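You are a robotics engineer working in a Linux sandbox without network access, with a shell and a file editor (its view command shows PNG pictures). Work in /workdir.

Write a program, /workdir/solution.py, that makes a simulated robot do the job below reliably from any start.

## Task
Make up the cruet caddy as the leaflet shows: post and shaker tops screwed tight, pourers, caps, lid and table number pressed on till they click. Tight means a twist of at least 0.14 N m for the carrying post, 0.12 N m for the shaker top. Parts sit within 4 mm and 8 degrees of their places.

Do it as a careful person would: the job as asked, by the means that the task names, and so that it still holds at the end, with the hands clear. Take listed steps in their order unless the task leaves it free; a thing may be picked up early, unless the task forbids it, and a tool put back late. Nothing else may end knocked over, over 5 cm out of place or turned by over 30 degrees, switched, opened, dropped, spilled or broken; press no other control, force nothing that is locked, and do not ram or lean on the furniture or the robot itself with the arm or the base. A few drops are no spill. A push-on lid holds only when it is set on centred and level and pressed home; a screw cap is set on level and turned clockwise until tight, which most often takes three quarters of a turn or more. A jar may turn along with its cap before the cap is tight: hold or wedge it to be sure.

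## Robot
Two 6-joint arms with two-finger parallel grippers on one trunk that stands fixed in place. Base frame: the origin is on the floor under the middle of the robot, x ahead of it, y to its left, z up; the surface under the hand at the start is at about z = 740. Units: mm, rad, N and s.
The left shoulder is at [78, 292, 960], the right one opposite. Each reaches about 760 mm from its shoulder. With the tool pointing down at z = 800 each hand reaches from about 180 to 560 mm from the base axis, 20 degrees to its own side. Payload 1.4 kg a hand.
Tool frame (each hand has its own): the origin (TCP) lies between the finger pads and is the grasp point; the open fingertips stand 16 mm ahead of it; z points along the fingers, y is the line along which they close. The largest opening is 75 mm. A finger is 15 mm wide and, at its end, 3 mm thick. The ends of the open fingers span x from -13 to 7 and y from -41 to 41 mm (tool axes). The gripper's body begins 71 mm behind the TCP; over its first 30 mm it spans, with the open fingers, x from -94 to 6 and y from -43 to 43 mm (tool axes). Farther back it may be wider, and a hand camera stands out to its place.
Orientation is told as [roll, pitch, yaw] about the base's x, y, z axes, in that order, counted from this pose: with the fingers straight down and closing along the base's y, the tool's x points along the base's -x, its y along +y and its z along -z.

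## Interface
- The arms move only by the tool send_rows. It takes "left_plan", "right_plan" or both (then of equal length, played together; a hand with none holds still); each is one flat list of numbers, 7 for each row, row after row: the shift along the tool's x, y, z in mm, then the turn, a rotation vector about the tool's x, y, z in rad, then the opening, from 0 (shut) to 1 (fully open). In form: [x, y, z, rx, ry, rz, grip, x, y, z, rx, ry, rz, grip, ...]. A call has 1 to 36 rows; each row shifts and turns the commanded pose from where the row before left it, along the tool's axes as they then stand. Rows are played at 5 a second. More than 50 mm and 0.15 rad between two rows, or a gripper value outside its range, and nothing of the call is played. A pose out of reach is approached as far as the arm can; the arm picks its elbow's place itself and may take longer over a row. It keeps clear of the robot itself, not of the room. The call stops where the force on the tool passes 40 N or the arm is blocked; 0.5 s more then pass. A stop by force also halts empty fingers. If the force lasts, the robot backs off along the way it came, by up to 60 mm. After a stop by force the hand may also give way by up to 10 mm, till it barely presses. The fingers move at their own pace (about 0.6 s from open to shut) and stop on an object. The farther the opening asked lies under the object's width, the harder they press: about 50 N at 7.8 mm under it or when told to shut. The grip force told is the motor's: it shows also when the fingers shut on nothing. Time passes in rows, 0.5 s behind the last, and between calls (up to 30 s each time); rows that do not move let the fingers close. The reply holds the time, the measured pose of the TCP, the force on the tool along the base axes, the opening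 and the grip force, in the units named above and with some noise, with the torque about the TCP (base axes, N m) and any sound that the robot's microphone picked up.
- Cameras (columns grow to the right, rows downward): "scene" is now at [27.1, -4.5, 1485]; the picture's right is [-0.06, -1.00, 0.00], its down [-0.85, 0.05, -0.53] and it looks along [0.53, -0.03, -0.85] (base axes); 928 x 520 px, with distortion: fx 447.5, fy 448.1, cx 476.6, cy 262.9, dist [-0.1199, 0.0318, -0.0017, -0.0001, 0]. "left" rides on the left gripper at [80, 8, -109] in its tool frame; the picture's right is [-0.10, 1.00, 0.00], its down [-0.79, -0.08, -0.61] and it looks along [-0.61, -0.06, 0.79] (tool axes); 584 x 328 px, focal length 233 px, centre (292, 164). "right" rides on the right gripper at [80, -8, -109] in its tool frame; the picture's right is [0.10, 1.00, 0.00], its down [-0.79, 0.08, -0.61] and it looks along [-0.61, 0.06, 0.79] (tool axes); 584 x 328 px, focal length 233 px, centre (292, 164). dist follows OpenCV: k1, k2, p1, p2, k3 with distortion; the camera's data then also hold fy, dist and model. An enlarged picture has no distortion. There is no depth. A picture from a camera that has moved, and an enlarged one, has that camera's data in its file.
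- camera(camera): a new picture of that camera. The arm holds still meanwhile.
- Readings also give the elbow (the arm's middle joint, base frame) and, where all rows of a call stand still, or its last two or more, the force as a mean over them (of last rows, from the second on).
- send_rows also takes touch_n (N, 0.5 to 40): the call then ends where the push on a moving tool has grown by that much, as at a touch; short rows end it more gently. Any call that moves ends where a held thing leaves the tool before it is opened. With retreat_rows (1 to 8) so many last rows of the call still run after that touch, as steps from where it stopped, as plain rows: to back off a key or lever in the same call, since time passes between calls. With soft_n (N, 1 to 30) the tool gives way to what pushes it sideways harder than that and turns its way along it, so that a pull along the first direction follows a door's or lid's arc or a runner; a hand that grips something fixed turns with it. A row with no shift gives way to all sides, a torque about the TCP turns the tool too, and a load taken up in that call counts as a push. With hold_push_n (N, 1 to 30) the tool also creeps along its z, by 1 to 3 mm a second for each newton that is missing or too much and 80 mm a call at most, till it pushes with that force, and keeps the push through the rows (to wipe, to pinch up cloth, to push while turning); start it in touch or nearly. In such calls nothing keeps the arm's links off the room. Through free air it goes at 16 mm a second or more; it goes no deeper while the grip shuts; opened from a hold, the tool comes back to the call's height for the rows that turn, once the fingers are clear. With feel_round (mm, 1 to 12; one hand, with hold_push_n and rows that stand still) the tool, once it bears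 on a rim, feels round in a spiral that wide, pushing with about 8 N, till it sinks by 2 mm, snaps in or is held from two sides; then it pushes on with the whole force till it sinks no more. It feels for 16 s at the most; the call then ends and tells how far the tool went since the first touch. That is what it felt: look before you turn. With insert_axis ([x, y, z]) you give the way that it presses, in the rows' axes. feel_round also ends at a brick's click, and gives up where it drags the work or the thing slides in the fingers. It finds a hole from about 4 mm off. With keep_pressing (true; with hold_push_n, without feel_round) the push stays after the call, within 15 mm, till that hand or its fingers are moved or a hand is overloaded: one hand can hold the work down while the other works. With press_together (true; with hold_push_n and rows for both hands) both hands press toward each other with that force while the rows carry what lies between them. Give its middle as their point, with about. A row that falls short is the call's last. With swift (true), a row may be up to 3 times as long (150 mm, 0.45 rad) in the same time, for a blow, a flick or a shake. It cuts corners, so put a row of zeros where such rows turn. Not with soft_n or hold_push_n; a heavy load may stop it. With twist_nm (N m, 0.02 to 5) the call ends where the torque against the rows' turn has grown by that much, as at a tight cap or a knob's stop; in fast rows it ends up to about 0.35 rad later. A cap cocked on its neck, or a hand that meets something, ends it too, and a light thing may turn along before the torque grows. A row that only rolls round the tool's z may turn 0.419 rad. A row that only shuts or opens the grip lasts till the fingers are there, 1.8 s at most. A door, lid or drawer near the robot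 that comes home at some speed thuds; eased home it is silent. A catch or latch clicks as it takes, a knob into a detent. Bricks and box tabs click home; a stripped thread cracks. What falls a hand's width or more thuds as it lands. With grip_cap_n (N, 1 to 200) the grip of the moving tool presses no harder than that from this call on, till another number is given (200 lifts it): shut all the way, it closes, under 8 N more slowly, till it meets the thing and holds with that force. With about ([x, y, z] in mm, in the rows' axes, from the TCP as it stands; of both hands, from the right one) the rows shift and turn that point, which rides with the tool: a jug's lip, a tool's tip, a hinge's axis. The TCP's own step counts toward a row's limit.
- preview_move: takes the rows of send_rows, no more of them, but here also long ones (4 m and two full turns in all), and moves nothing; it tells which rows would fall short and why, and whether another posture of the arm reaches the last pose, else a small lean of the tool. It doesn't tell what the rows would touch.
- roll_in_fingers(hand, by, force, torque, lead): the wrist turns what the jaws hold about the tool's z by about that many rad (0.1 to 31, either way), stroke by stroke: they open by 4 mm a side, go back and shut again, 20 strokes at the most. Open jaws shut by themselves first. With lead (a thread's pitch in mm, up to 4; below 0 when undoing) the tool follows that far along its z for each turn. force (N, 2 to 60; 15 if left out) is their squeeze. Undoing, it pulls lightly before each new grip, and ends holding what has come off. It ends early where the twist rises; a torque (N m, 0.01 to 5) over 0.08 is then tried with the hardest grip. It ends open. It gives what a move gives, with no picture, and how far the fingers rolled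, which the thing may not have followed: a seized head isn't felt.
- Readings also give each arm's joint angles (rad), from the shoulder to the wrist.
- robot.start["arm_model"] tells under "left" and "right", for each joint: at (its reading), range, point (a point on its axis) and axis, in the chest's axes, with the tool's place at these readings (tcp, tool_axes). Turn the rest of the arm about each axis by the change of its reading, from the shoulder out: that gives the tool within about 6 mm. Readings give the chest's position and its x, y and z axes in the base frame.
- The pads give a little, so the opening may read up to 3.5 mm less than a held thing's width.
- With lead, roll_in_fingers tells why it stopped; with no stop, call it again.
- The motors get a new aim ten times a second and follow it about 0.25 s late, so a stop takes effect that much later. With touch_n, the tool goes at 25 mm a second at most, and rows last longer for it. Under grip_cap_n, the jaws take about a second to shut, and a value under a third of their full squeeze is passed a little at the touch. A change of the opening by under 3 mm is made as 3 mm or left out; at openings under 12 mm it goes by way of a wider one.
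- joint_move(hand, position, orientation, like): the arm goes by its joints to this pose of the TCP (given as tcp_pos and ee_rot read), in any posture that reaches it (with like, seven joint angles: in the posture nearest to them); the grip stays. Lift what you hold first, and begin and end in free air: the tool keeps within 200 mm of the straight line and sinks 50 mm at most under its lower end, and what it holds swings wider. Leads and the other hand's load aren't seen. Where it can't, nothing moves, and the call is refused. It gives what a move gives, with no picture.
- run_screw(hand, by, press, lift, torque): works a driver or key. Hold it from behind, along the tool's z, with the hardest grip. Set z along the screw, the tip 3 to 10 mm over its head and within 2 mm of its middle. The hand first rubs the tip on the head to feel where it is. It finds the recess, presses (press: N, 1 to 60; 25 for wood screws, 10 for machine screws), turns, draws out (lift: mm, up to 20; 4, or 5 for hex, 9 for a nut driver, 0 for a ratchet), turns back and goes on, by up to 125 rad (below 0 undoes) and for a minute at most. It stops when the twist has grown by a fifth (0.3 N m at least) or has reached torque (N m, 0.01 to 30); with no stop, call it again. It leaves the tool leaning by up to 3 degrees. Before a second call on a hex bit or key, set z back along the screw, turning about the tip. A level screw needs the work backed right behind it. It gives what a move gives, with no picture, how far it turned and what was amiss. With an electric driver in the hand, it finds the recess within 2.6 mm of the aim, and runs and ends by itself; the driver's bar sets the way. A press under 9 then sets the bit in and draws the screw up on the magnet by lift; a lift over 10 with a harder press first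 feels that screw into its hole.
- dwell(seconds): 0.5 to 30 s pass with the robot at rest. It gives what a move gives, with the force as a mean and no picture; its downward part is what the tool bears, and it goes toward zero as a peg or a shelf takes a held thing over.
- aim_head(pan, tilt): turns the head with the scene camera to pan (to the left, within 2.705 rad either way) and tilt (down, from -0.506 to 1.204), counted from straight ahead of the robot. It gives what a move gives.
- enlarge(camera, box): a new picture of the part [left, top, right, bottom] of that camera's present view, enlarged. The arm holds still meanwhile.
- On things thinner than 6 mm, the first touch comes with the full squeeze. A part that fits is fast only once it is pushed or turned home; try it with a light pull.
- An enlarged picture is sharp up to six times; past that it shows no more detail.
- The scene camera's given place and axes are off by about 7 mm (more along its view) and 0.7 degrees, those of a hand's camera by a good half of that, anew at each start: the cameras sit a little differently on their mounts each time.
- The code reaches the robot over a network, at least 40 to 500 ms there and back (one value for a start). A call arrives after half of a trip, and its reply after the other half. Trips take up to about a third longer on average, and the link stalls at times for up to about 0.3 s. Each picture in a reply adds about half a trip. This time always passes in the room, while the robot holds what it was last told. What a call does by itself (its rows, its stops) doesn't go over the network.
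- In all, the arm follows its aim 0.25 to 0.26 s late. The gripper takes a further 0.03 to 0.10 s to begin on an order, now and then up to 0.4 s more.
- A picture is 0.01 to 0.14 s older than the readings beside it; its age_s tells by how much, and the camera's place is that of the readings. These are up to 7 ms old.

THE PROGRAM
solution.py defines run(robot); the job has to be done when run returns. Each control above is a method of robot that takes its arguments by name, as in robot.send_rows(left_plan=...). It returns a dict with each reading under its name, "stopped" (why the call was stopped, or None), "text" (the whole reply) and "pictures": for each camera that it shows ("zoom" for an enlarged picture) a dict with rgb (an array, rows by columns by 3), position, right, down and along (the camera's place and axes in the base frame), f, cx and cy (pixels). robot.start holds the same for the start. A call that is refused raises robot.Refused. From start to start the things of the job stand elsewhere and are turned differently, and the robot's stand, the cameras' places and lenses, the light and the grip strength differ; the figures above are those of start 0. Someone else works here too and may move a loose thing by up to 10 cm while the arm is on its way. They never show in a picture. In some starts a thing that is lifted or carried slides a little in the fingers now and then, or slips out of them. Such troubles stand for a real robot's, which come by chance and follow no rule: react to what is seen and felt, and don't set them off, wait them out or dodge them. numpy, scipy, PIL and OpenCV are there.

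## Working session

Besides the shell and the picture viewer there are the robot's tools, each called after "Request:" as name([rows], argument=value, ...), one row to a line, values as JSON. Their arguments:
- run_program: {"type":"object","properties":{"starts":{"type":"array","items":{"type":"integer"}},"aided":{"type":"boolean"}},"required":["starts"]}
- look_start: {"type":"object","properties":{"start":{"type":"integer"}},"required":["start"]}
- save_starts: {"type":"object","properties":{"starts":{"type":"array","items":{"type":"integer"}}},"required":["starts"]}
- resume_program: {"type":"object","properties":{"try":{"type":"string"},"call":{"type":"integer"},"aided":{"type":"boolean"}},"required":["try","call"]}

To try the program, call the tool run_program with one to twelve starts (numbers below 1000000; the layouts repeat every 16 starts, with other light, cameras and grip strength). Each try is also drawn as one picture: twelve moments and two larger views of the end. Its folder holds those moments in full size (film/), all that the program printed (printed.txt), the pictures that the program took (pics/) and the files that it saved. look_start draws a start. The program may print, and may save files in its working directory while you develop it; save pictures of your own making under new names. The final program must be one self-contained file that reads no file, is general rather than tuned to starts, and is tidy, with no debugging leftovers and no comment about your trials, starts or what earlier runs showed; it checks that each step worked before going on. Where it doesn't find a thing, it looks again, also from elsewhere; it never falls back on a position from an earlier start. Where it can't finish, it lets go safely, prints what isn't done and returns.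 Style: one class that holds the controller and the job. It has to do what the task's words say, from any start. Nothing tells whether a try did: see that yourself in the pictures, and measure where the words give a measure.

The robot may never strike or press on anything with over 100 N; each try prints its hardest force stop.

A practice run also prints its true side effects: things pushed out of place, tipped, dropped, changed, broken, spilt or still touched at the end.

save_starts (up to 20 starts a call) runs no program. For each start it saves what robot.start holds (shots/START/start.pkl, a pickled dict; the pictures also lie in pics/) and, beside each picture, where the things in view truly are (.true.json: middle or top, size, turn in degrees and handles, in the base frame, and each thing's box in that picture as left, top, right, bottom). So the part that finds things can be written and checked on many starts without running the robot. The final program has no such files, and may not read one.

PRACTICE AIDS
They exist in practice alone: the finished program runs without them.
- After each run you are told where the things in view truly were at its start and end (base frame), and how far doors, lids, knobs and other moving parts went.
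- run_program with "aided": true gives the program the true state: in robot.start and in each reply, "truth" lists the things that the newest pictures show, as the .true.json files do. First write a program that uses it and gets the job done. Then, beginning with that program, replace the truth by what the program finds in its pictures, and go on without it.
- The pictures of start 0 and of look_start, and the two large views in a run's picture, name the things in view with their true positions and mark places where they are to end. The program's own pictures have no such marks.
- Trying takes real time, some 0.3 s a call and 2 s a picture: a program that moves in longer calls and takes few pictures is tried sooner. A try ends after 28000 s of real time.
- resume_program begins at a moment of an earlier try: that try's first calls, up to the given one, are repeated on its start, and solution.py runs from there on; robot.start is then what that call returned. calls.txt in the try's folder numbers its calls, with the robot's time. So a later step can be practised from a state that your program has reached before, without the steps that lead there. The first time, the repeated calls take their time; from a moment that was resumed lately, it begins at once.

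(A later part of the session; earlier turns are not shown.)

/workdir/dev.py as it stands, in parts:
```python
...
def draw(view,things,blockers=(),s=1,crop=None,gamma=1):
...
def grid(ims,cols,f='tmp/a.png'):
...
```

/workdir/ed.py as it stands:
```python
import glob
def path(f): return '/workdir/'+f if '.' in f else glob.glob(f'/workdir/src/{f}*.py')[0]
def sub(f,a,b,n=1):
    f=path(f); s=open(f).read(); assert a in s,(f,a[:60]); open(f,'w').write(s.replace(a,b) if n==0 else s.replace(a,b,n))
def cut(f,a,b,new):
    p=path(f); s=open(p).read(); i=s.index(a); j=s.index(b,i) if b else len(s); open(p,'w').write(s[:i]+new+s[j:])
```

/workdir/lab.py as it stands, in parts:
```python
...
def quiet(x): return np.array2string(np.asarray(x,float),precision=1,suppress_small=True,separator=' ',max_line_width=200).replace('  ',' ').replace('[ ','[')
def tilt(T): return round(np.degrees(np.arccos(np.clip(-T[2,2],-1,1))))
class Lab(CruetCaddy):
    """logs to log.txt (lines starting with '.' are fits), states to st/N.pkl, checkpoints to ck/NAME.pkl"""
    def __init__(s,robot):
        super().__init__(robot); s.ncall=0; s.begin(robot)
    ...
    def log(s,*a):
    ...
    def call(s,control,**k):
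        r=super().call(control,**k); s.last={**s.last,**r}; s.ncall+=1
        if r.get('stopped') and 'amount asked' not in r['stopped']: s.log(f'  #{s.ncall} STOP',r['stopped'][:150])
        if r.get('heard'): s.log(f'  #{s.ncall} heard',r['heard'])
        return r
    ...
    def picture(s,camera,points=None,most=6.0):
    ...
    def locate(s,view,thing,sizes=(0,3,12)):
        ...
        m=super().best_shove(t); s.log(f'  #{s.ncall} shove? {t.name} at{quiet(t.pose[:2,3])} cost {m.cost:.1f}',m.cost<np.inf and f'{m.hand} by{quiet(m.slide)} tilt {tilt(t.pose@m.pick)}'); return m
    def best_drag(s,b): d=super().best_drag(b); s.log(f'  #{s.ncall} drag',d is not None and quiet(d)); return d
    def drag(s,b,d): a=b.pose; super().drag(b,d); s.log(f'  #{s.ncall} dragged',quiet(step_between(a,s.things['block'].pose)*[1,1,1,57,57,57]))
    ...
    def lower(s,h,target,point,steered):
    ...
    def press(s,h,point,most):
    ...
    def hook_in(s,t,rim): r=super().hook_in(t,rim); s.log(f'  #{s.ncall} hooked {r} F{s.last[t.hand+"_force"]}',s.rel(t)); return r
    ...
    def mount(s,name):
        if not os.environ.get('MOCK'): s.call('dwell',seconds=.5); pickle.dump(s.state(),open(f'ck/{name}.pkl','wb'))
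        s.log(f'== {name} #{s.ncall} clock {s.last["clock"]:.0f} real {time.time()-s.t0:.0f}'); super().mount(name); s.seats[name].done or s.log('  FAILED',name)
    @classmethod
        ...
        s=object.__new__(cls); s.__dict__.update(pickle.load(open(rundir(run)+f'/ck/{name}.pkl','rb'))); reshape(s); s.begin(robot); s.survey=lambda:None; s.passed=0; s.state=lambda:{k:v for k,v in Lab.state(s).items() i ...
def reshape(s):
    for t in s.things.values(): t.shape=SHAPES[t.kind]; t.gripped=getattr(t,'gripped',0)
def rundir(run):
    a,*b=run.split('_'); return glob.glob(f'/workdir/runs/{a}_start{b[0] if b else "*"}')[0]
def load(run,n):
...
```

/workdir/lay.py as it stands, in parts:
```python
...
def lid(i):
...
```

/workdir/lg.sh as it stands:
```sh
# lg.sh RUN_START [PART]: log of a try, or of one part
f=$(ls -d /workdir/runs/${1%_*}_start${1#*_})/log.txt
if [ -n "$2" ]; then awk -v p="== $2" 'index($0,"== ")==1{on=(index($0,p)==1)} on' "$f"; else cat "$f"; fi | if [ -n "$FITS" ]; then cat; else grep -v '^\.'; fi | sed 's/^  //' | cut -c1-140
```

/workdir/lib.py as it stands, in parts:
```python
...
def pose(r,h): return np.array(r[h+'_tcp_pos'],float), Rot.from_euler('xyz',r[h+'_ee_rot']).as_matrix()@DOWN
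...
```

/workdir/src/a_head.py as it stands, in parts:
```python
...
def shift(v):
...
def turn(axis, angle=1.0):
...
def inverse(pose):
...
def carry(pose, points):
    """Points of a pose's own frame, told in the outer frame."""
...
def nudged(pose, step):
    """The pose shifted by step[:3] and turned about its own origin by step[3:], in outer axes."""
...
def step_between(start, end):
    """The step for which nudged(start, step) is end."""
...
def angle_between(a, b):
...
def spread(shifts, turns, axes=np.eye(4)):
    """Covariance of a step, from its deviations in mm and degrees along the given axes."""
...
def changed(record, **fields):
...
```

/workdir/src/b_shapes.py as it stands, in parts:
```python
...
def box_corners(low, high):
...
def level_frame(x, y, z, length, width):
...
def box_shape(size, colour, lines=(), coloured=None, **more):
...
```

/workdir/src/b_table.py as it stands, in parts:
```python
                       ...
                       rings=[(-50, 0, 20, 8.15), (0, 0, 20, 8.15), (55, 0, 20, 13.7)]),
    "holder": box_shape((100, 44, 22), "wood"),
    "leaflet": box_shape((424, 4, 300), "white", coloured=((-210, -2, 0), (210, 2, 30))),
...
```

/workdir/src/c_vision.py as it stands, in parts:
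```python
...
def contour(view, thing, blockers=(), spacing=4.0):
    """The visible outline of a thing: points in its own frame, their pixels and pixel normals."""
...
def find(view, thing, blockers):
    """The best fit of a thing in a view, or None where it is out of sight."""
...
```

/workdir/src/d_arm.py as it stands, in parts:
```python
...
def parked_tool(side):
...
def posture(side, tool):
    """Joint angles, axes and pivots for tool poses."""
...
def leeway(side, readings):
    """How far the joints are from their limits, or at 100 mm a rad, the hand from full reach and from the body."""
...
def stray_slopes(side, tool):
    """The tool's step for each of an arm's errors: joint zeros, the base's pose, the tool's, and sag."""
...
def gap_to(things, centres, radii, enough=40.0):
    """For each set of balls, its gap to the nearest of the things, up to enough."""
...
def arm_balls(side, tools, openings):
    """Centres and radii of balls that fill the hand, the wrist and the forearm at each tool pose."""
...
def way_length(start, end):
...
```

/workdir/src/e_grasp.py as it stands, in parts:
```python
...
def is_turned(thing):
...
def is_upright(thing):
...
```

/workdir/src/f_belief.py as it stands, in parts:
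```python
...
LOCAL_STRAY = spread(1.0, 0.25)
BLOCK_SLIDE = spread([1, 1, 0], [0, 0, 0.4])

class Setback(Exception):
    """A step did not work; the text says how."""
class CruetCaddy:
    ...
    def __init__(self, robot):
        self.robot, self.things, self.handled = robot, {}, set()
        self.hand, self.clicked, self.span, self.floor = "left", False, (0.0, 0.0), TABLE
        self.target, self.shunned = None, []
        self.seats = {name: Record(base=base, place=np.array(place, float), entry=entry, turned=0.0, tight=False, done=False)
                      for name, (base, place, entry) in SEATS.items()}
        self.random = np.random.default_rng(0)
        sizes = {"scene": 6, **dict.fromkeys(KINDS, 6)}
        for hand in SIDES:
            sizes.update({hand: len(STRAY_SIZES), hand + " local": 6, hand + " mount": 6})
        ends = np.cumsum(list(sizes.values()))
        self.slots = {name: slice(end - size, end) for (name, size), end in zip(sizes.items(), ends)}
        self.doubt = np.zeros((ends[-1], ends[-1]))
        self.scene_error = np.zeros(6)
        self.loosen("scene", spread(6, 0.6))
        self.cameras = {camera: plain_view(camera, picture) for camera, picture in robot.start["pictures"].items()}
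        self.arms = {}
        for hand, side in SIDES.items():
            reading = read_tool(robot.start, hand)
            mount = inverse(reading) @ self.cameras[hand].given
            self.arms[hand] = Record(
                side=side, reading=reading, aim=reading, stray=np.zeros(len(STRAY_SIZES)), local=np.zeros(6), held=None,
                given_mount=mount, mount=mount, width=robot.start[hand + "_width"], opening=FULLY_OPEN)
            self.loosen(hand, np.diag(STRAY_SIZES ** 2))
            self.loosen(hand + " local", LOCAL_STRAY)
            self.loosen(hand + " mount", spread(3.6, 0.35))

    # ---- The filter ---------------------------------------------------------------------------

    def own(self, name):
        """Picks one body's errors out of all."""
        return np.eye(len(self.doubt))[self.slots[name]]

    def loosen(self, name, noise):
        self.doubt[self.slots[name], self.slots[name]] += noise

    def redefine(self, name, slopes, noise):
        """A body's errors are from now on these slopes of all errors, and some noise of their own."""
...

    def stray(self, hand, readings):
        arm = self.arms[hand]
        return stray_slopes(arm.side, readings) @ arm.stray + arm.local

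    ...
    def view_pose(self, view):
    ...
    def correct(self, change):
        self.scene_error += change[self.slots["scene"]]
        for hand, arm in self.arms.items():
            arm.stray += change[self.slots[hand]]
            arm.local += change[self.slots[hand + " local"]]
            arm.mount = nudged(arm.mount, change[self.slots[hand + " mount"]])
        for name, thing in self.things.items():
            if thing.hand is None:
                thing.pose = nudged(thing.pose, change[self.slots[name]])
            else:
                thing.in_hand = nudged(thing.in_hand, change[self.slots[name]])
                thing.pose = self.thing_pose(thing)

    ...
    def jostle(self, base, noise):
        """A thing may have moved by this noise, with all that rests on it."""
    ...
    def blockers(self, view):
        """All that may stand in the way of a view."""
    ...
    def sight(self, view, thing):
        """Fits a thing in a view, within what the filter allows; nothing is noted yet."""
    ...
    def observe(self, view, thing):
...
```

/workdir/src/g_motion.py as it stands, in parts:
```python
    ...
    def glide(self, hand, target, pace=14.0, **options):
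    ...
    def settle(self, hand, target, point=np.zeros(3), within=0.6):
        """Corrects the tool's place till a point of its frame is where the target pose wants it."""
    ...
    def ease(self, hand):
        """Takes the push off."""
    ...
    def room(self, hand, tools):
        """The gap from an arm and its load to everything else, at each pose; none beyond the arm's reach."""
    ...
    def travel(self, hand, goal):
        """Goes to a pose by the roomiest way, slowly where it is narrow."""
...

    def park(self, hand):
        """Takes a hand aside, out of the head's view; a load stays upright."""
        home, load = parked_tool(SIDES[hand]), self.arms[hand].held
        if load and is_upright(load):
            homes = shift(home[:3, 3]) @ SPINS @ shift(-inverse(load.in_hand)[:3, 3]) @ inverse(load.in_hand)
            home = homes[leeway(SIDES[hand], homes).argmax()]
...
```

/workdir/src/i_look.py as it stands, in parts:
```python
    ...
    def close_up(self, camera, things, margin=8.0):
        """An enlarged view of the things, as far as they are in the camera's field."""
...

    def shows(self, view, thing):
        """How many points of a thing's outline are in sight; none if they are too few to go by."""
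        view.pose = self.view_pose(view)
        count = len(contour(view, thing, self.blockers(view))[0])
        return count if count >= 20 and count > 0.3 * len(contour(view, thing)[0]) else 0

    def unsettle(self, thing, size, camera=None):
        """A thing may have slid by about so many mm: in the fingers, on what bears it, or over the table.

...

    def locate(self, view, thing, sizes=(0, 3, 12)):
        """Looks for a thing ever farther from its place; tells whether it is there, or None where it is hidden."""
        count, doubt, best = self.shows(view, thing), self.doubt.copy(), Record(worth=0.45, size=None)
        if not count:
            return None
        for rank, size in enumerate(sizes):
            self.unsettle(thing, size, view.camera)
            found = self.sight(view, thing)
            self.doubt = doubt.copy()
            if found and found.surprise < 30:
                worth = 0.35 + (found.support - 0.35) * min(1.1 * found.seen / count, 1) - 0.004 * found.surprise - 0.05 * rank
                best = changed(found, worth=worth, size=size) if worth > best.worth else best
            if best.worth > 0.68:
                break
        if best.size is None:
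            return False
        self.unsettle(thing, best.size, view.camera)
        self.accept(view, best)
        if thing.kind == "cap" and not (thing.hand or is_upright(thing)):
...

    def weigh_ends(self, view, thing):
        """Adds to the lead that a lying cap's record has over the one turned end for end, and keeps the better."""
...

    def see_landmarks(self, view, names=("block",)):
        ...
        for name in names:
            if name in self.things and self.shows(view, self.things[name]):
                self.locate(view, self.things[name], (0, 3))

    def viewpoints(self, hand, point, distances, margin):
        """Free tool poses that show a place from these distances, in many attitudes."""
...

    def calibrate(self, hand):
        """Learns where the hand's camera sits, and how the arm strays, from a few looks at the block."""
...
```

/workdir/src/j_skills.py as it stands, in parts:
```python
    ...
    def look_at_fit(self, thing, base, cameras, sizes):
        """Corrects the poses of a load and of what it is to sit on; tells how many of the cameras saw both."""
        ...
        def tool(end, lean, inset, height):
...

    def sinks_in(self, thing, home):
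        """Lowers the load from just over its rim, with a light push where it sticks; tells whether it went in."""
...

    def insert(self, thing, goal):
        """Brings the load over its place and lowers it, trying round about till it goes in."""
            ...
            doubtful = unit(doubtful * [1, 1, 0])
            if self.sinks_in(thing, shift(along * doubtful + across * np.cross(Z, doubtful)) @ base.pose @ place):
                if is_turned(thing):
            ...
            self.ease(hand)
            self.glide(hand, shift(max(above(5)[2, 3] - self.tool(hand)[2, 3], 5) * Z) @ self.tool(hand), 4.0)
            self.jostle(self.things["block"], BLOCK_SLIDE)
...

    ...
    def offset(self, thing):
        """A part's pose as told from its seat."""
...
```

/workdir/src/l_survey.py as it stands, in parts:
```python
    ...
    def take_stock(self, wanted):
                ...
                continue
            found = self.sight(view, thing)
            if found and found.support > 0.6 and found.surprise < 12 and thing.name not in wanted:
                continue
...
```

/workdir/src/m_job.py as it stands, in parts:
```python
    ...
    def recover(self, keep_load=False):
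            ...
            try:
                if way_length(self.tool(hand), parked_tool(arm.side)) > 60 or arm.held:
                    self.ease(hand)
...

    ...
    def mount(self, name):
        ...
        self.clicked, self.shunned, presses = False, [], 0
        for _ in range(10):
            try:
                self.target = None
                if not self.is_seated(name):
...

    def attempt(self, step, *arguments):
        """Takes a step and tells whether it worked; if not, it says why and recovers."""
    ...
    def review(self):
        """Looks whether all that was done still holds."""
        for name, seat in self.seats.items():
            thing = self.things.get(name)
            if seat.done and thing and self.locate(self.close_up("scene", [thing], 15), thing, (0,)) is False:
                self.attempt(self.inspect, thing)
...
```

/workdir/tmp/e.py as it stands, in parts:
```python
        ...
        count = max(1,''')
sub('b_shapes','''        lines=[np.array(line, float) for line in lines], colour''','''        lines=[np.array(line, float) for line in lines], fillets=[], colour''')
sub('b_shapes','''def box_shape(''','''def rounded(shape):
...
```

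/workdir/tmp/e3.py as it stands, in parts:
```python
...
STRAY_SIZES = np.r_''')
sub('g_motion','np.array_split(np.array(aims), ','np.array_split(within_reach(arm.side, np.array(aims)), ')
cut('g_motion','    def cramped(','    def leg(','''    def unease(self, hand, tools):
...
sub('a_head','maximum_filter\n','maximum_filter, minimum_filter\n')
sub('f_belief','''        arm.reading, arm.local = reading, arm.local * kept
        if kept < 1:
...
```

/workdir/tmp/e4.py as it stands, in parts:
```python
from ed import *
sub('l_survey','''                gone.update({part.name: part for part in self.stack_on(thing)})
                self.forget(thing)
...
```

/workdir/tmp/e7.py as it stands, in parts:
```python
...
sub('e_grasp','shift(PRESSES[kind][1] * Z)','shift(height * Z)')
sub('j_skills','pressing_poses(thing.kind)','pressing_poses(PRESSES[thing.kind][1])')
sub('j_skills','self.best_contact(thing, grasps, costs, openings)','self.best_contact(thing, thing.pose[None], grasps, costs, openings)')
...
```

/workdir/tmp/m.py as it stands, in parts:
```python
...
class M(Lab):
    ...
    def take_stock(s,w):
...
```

```bash
cd /workdir && ./lg.sh 047_38 'top 2' | grep -v 'no free' | tail -n 12 | cut -c1-130; cat > tmp/t3.py <<'EOF'
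from lab import *
s=object.__new__(CruetCaddy); s.__dict__.update(pickle.load(open(rundir('047_38')+'/ck/lid.pkl','rb'))); reshape(s)
for h in SIDES:
    a=s.arms[h]; T=s.tool(h); print(h,quiet(T[:3,3]),quiet(a.reading[:3,3]),tilt(T),s.room(h,T[None]),leeway(a.side,a.reading),posture(a.side,a.reading).angles.round(2),a.width,a.opening,a.held and a.held.name)
    print(' home',s.room(h,parked_tool(a.side)[None]),quiet(s.stray(h,parked_tool(a.side))*[1,1,1,57,57,57]))
    C,R=arm_balls(a.side,T[None],a.width); print({n:round(gap_to([t],C,R)[0]) for n,t in s.things.items() if gap_to([t],C,R)[0]<20})
h='right'; T=s.tool(h); print(s.room(h,shift(np.outer([0,10,20,30,60,100],Z))@T))
EOF
./py tmp/t3.py
```

```text
#1394 lowered left 2.0 F[-1.3, -0.2, 9.1] off[1.4 -0.2 -0.6] 0deg tilt 0
#1400 inspected top 2 off[0.1 0.2 0.2] 0deg true-est[7.  4.6 -1. ] tilt 0
#1400 arc left 165deg tilt 30
#1405 arc left 165deg tilt 30
#1408 arc left 165deg tilt 30
#1411 arc left 165deg tilt 30
#1414 arc left 165deg tilt 30
#1417 arc left 165deg tilt 30
#1420 arc left 165deg tilt 30
#1423 arc left 165deg tilt 30
#1426 arc left 165deg tilt 30
FAILED top 2
left [130.6 561.3 999. ] [136.5 570.5 1001.3] 0 [50.] 0.1422615459104093 [-1.31  0.17  1.55  1.39  1.55 -0.01] 44.5 44.7 None
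 home [50.] [-5.9 -9.1 -1.9 -1.8 2.1 0.5]
{}
right [208.1 -34.3 929.7] [176.6 -94.3 925.4] 52 [50.] 0.19242308850978232 [-1.24 -0.76  2.7   0.45  1.09 -1.  ] 24.0 24.1 None
 home [-inf] [24.  46.3 -17.4  0.2 -2.3 -0.8]
{}
[50. 50. 50. 50. 50. 50.]
```

```bash
cd /workdir && cat > tmp/e8.py <<'EOF'
from ed import *
# filter: running sum of corrections, arm reset
sub('f_belief','''        self.scene_error = np.zeros(6)
''','''        self.scene_error, self.corrected = np.zeros(6), np.zeros(ends[-1])
''')
cut('f_belief','''            mount = inverse(reading) @ self.cameras[hand].given''','''    # ---- The filter''','''            self.arms[hand] = Record(side=side, reading=reading, aim=reading, held=None, opening=FULLY_OPEN,
                                     width=robot.start[hand + "_width"], given_mount=inverse(reading) @ self.cameras[hand].given)
            self.unlearn(hand)

''')
sub('f_belief','''    def stray(self, hand, readings):''','''    def unlearn(self, hand):
        """Drops what is known of an arm's errors."""
        arm = self.arms[hand]
        arm.stray, arm.local, arm.mount = np.zeros(len(STRAY_SIZES)), np.zeros(6), arm.given_mount
        for name, noise in (hand, np.diag(STRAY_SIZES ** 2)), (hand + " local", LOCAL_STRAY), (hand + " mount", MOUNT_DOUBT):
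            self.redefine(name, 0 * self.own(name), noise)

    def stray(self, hand, readings):''')
sub('f_belief','BLOCK_SLIDE =','MOUNT_DOUBT = spread(3.6, 0.35)\nBLOCK_SLIDE =')
sub('f_belief','''        self.scene_error += change[self.slots["scene"]]
''','''        self.corrected = self.corrected + change
        self.scene_error += change[self.slots["scene"]]
''')
cut('i_look','    def calibrate(self',None,'''    def look_round(self, hand):
        """Looks at the fingers, and at the block from the sides that tell most; counts the looks that found it."""
        block, fingers, found = self.things["block"], self.fingers(hand), 0
        self.observe(self.picture(hand, carry(fingers.pose, box_corners((-25, -55, -25), (10, 55, 25)))), fingers)
        for _ in range(5):
            tools = self.viewpoints(hand, carry(block.pose, BLOCK_TOP * Z), (120, 280), 48)
            if len(tools):
                slopes, slot = stray_slopes(SIDES[hand], tools), self.slots[hand]
                doubts = slopes @ self.doubt[slot, slot] @ np.swapaxes(slopes, 1, 2)
                gains = np.linalg.slogdet(doubts + LOCAL_STRAY)[1] - way_length(self.tool(hand), tools) / 200
                self.travel(hand, tools[gains.argmax()])
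                found += bool(self.locate(self.picture(hand), block, (0,)))
        self.park(hand)
        return found

    def calibrate(self, hand):
        """Learns how an arm strays and where its camera sits; begins anew if the block has not stayed put."""
        for needed in (4, 4, 3, 0):
            self.unlearn(hand)
            doubt, corrected = self.doubt.copy(), self.corrected
            found, block = self.look_round(hand), self.things["block"]
            if not needed or found >= needed and self.is_unmoved(self.close_up("scene", [block], 40), block):
                return
            self.correct(corrected - self.corrected)
            self.doubt = doubt
            self.take_stock(["block"])
            if "block" not in self.things:
                raise Setback("the block is not to be found")
''')
sub('i_look','''    def weigh_ends(self''','''    def is_unmoved(self, view, thing):
        found = self.sight(view, thing)
        return found is not None and found.support > 0.65 and found.surprise < 15

    def weigh_ends(self''')
cut('l_survey','''            found = self.sight(view, thing)
            if found and found.support > 0.6''','''            sizes = ''','''            if thing.name not in wanted and self.is_unmoved(view, thing):
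                continue
''')
# thresholds
cut('i_look','    def shows(self','    def unsettle','''    def shows(self, view, thing):
        """How many points of a thing's outline are in sight, and whether they are enough to go by."""
        view.pose = self.view_pose(view)
        count = len(contour(view, thing, self.blockers(view))[0])
        return count, count >= 20 and count > 0.3 * len(contour(view, thing)[0])

''')
cut('i_look','    def locate(self','        self.unsettle(thing, best.size','''    def locate(self, view, thing, sizes=(0, 3, 12)):
        """Looks for a thing ever farther from its place; tells whether it is there, or None where it is hidden.

        Of a load, a clear glimpse between the fingers is enough.
        """
        (count, enough), doubt, best = self.shows(view, thing), self.doubt.copy(), Record(worth=0.45, size=None)
        for rank, size in enumerate(sizes if enough else sizes[:bool(thing.hand) and count >= 10]):
            self.unsettle(thing, size, view.camera)
            found = self.sight(view, thing)
            self.doubt = doubt.copy()
            if found and found.surprise < 30 and found.support > (0.57 if enough else 0.75):
                worth = 0.35 + (found.support - 0.35) * min(1.1 * found.seen / count, 1) - 0.004 * found.surprise - 0.05 * rank
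                best = changed(found, worth=worth, size=size) if worth > best.worth else best
            if best.worth > 0.68:
                break
        if best.size is None:
            return False if enough else None
''')
sub('i_look','''            if name in self.things and self.shows(view, self.things[name]):''','''            if name in self.things:''')
# parking by readings
cut('g_motion','    def park(self',None,'''    def is_parked(self, hand):
        return np.linalg.norm((self.arms[hand].reading - parked_tool(SIDES[hand]))[:3, 3]) < 40

    def park(self, hand):
        """Takes a hand aside, out of the head's view; a load stays upright."""
        home, load = parked_tool(SIDES[hand]), self.arms[hand].held
        if load and is_upright(load):
            homes = shift(home[:3, 3]) @ SPINS @ shift(-inverse(load.in_hand)[:3, 3]) @ inverse(load.in_hand)
            home = homes[leeway(SIDES[hand], homes).argmax()]
        if not self.is_parked(hand):
            self.travel(hand, nudged(home, self.stray(hand, home)))
''')
sub('m_job','if way_length(self.tool(hand), parked_tool(arm.side)) > 60 or arm.held:','if arm.held or not self.is_parked(hand):')
# insertion check
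cut('j_skills','    def sinks_in(self','    def insert(self','''    def sink(self, thing, home):
        """Lowers the load from just over its rim, with a light push where it sticks; tells how far it stays up."""
        hand, entry, foot = thing.hand, self.seats[thing.name].entry, thing.in_hand[:3, 3]
        above = lambda gap: shift(gap * Z) @ home @ inverse(thing.in_hand)
        if is_turned(thing):
            self.settle(hand, above(entry + 3.5), foot)
        elif not self.hook_in(thing, shift(entry * Z) @ home):
            return entry
        for steered in (5 * is_turned(thing), 0, 0):
            left = self.lower(hand, above(-2), foot, steered) - 2
            if self.clicked or left < min(entry - 4, 4):
                break
            self.press(hand, foot, 6)
            if left + step_between(thing.pose, home)[2] < 1.5:
                break
        return left

''')
cut('j_skills','''            if self.sinks_in(thing''','''            self.glide(hand, shift(max(above(5)''','''            left = self.sink(thing, shift(along * doubtful + across * np.cross(Z, doubtful)) @ base.pose @ place)
            if self.clicked or is_turned(thing) and left < min(seat.entry - 4, 4):
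                return
            self.ease(hand)
            if left < seat.entry - 2:
                self.jostle(self.things["block"], BLOCK_SLIDE)
                self.look_at_fit(thing, base, cameras, (2, 5, 12))
                off = self.offset(thing)
                if off[2, 3] < min(0.45 * seat.entry, 7) and angle_between(off[:3, 2], Z) < 10 * DEG:
                    return
''')
# recalibration, review
sub('m_job','''        for _ in range(10):
            try:
                self.target = None''','''        for count in range(10):
            try:
                self.target, hand = None, self.hand
                if count in (3, 7) and not self.arms[hand].held:
                    self.take_stock(["block"])
                    self.calibrate(hand)''')
sub('m_job','''        for name, seat in self.seats.items():
            thing = self.things.get(name)
''','''        self.attempt(self.take_stock, ["block"])
        for name, seat in self.seats.items():
            thing = self.things.get(name)
''')
sub('m_job','thing, (0,)) is False:','thing, (0, 3)) is False:')
sub('b_shapes','''box_shape((100, 44, 22), "wood")''','''box_shape((100, 44, 22), "wood", level_frame(0, 0, 22, 100, 6))''')
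sub('lab.py','''s.seats[name].done or s.log('  FAILED',name)''','''s.seats[name].done or s.log('  FAILED',name); s.fails=getattr(s,'fails',0)+(not s.seats[name].done); assert s.fails<2''')
sub('lab.py','''s.ncall+=1
''','''s.ncall+=1; assert time.time()-s.t0<3600
''')
sub('lab.py','''def reshape(s):
''','''def reshape(s):
    s.corrected=getattr(s,'corrected',np.zeros(len(s.doubt)))
''')
sub('lab.py','''    def best_drag(s,b)''','''    def look_round(s,h): r=super().look_round(h); s.log(f'  #{s.ncall} looked round {h} {r}'); return r
    def best_drag(s,b)''')
EOF
./py tmp/e8.py; grep -n "self.hand = \|self.hand=" src/*.py; cat > tmp/t3.py <<'EOF'
from lab import *
s,v=load('047_24',375); t=s.things['holder']; P=shift([24,-2,0])@t.pose@turn(Z,20*DEG)
for w in (None,4,5,6,7,8):
  for dims in ((100,44,22),):
    t.shape=box_shape(dims,'wood',level_frame(0,0,dims[2],dims[0],w) if w else ()); f=find(v,changed(t,pose=P,spread=spread([8,8,.5],[.1,.1,6])),s.blockers(v)); print(w,dims,round(f.support,2),quiet(step_between(t.pose,f.pose)*[1,1,1,57,57,57]))
for dims in ((98,44,22),(102,44,22),(100,42,22),(100,46,22),(100,44,20),(100,44,24),(100,40,20)):
    t.shape=box_shape(dims,'wood',level_frame(0,0,dims[2],dims[0],6)); f=find(v,changed(t,pose=P,spread=spread([8,8,.5],[.1,.1,6])),s.blockers(v)); print(dims,round(f.support,2))
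t.shape=SHAPES['holder']; f=find(v,changed(t,pose=P,spread=spread([8,8,.5],[.1,.1,6])),s.blockers(v))
grid([draw(v,[f],s.blockers(v),s=1.6,gamma=.75)],1)
EOF
./py tmp/t3.py
```

```text
src/g_motion.py:193:        self.hand = hand
src/j_skills.py:182:        self.hand = thing.hand
None (100, 44, 22) 0.48 [23.4 6.5 -0.4 -0.3 -0. 17. ]
4 (100, 44, 22) 0.42 [24.1 6.6 0. -0.3 -0.1 15.7]
5 (100, 44, 22) 0.46 [25.1 7.2 -0.6 -0.2 -0. 17.7]
6 (100, 44, 22) 0.5 [25.1 7. -0.8 -0.3 -0.1 17. ]
7 (100, 44, 22) 0.5 [25.1 7.3 -0.5 -0.2 0. 17.4]
8 (100, 44, 22) 0.42 [23.3 6.8 -0. -0.3 -0.1 16.6]
(98, 44, 22) 0.51
(102, 44, 22) 0.5
(100, 42, 22) 0.38
(100, 46, 22) 0.52
(100, 44, 20) 0.6
(100, 44, 24) 0.54
(100, 40, 20) 0.57Traceback (most recent call last):
  File "/workdir/tmp/e8.py", line 149, in <module>
    sub('b_shapes','''box_shape((100, 44, 22), "wood")''','''box_shape((100, 44, 22), "wood", level_frame(0, 0, 22, 100, 6))''')
    ~~~^^^^^^^^^^^^^^^^^^^^^^^^^^^^^^^^^^^^^^^^^^^^^^^^^^^^^^^^^^^^^^^^^^^^^^^^^^^^^^^^^^^^^^^^^^^^^^^^^^^^^^^^^^^^^^^^^^^^^^^^^
  File "/workdir/ed.py", line 4, in sub
    f=path(f); s=open(f).read(); assert a in s,(f,a[:60]); open(f,'w').write(s.replace(a,b) if n==0 else s.replace(a,b,n))
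                                        ^^^^^^
AssertionError: ('/workdir/src/b_shapes.py', 'box_shape((100, 44, 22), "wood")')
```

```bash
cd /workdir && ls && wc -l src/*.py && cat tmp/e8.py | tail -60
```

```text
__pycache__
bak
cal1.py
cal2.py
dev.py
dev_solution.py
ed.py
feas.py
kin0.py
lab.py
lay.py
lg.sh
lib.py
map.py
mock.py
mode.sh
mont.py
pics
py
rect.py
rect2.py
rect3.py
refine.py
res.sh
runs
shots
show.py
side.py
slides.py
solution.py
src
start0
tmp
why.py
   100 src/a_head.py
    68 src/b_shapes.py
    83 src/b_table.py
   415 src/c_vision.py
   277 src/d_arm.py
   108 src/e_grasp.py
   226 src/f_belief.py
   216 src/g_motion.py
   264 src/h_plan.py
   132 src/i_look.py
   313 src/j_skills.py
    67 src/k_screw.py
   130 src/l_survey.py
   129 src/m_job.py
     2 src/z_run.py
  2530 total
            self.travel(hand, nudged(home, self.stray(hand, home)))
''')
sub('m_job','if way_length(self.tool(hand), parked_tool(arm.side)) > 60 or arm.held:','if arm.held or not self.is_parked(hand):')
# insertion check
cut('j_skills','    def sinks_in(self','    def insert(self','''    def sink(self, thing, home):
        """Lowers the load from just over its rim, with a light push where it sticks; tells how far it stays up."""
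        hand, entry, foot = thing.hand, self.seats[thing.name].entry, thing.in_hand[:3, 3]
        above = lambda gap: shift(gap * Z) @ home @ inverse(thing.in_hand)
        if is_turned(thing):
            self.settle(hand, above(entry + 3.5), foot)
        elif not self.hook_in(thing, shift(entry * Z) @ home):
            return entry
        for steered in (5 * is_turned(thing), 0, 0):
            left = self.lower(hand, above(-2), foot, steered) - 2
            if self.clicked or left < min(entry - 4, 4):
                break
            self.press(hand, foot, 6)
            if left + step_between(thing.pose, home)[2] < 1.5:
                break
        return left

''')
cut('j_skills','''            if self.sinks_in(thing''','''            self.glide(hand, shift(max(above(5)''','''            left = self.sink(thing, shift(along * doubtful + across * np.cross(Z, doubtful)) @ base.pose @ place)
            if self.clicked or is_turned(thing) and left < min(seat.entry - 4, 4):
                return
            self.ease(hand)
            if left < seat.entry - 2:
                self.jostle(self.things["block"], BLOCK_SLIDE)
                self.look_at_fit(thing, base, cameras, (2, 5, 12))
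                off = self.offset(thing)
                if off[2, 3] < min(0.45 * seat.entry, 7) and angle_between(off[:3, 2], Z) < 10 * DEG:
                    return
''')
# recalibration, review
sub('m_job','''        for _ in range(10):
            try:
                self.target = None''','''        for count in range(10):
            try:
                self.target, hand = None, self.hand
                if count in (3, 7) and not self.arms[hand].held:
                    self.take_stock(["block"])
                    self.calibrate(hand)''')
sub('m_job','''        for name, seat in self.seats.items():
            thing = self.things.get(name)
''','''        self.attempt(self.take_stock, ["block"])
        for name, seat in self.seats.items():
            thing = self.things.get(name)
''')
sub('m_job','thing, (0,)) is False:','thing, (0, 3)) is False:')
sub('b_shapes','''box_shape((100, 44, 22), "wood")''','''box_shape((100, 44, 22), "wood", level_frame(0, 0, 22, 100, 6))''')
sub('lab.py','''s.seats[name].done or s.log('  FAILED',name)''','''s.seats[name].done or s.log('  FAILED',name); s.fails=getattr(s,'fails',0)+(not s.seats[name].done); assert s.fails<2''')
sub('lab.py','''s.ncall+=1
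''','''s.ncall+=1; assert time.time()-s.t0<3600
''')
sub('lab.py','''def reshape(s):
''','''def reshape(s):
    s.corrected=getattr(s,'corrected',np.zeros(len(s.doubt)))
''')
sub('lab.py','''    def best_drag(s,b)''','''    def look_round(s,h): r=super().look_round(h); s.log(f'  #{s.ncall} looked round {h} {r}'); return r
    def best_drag(s,b)''')
```

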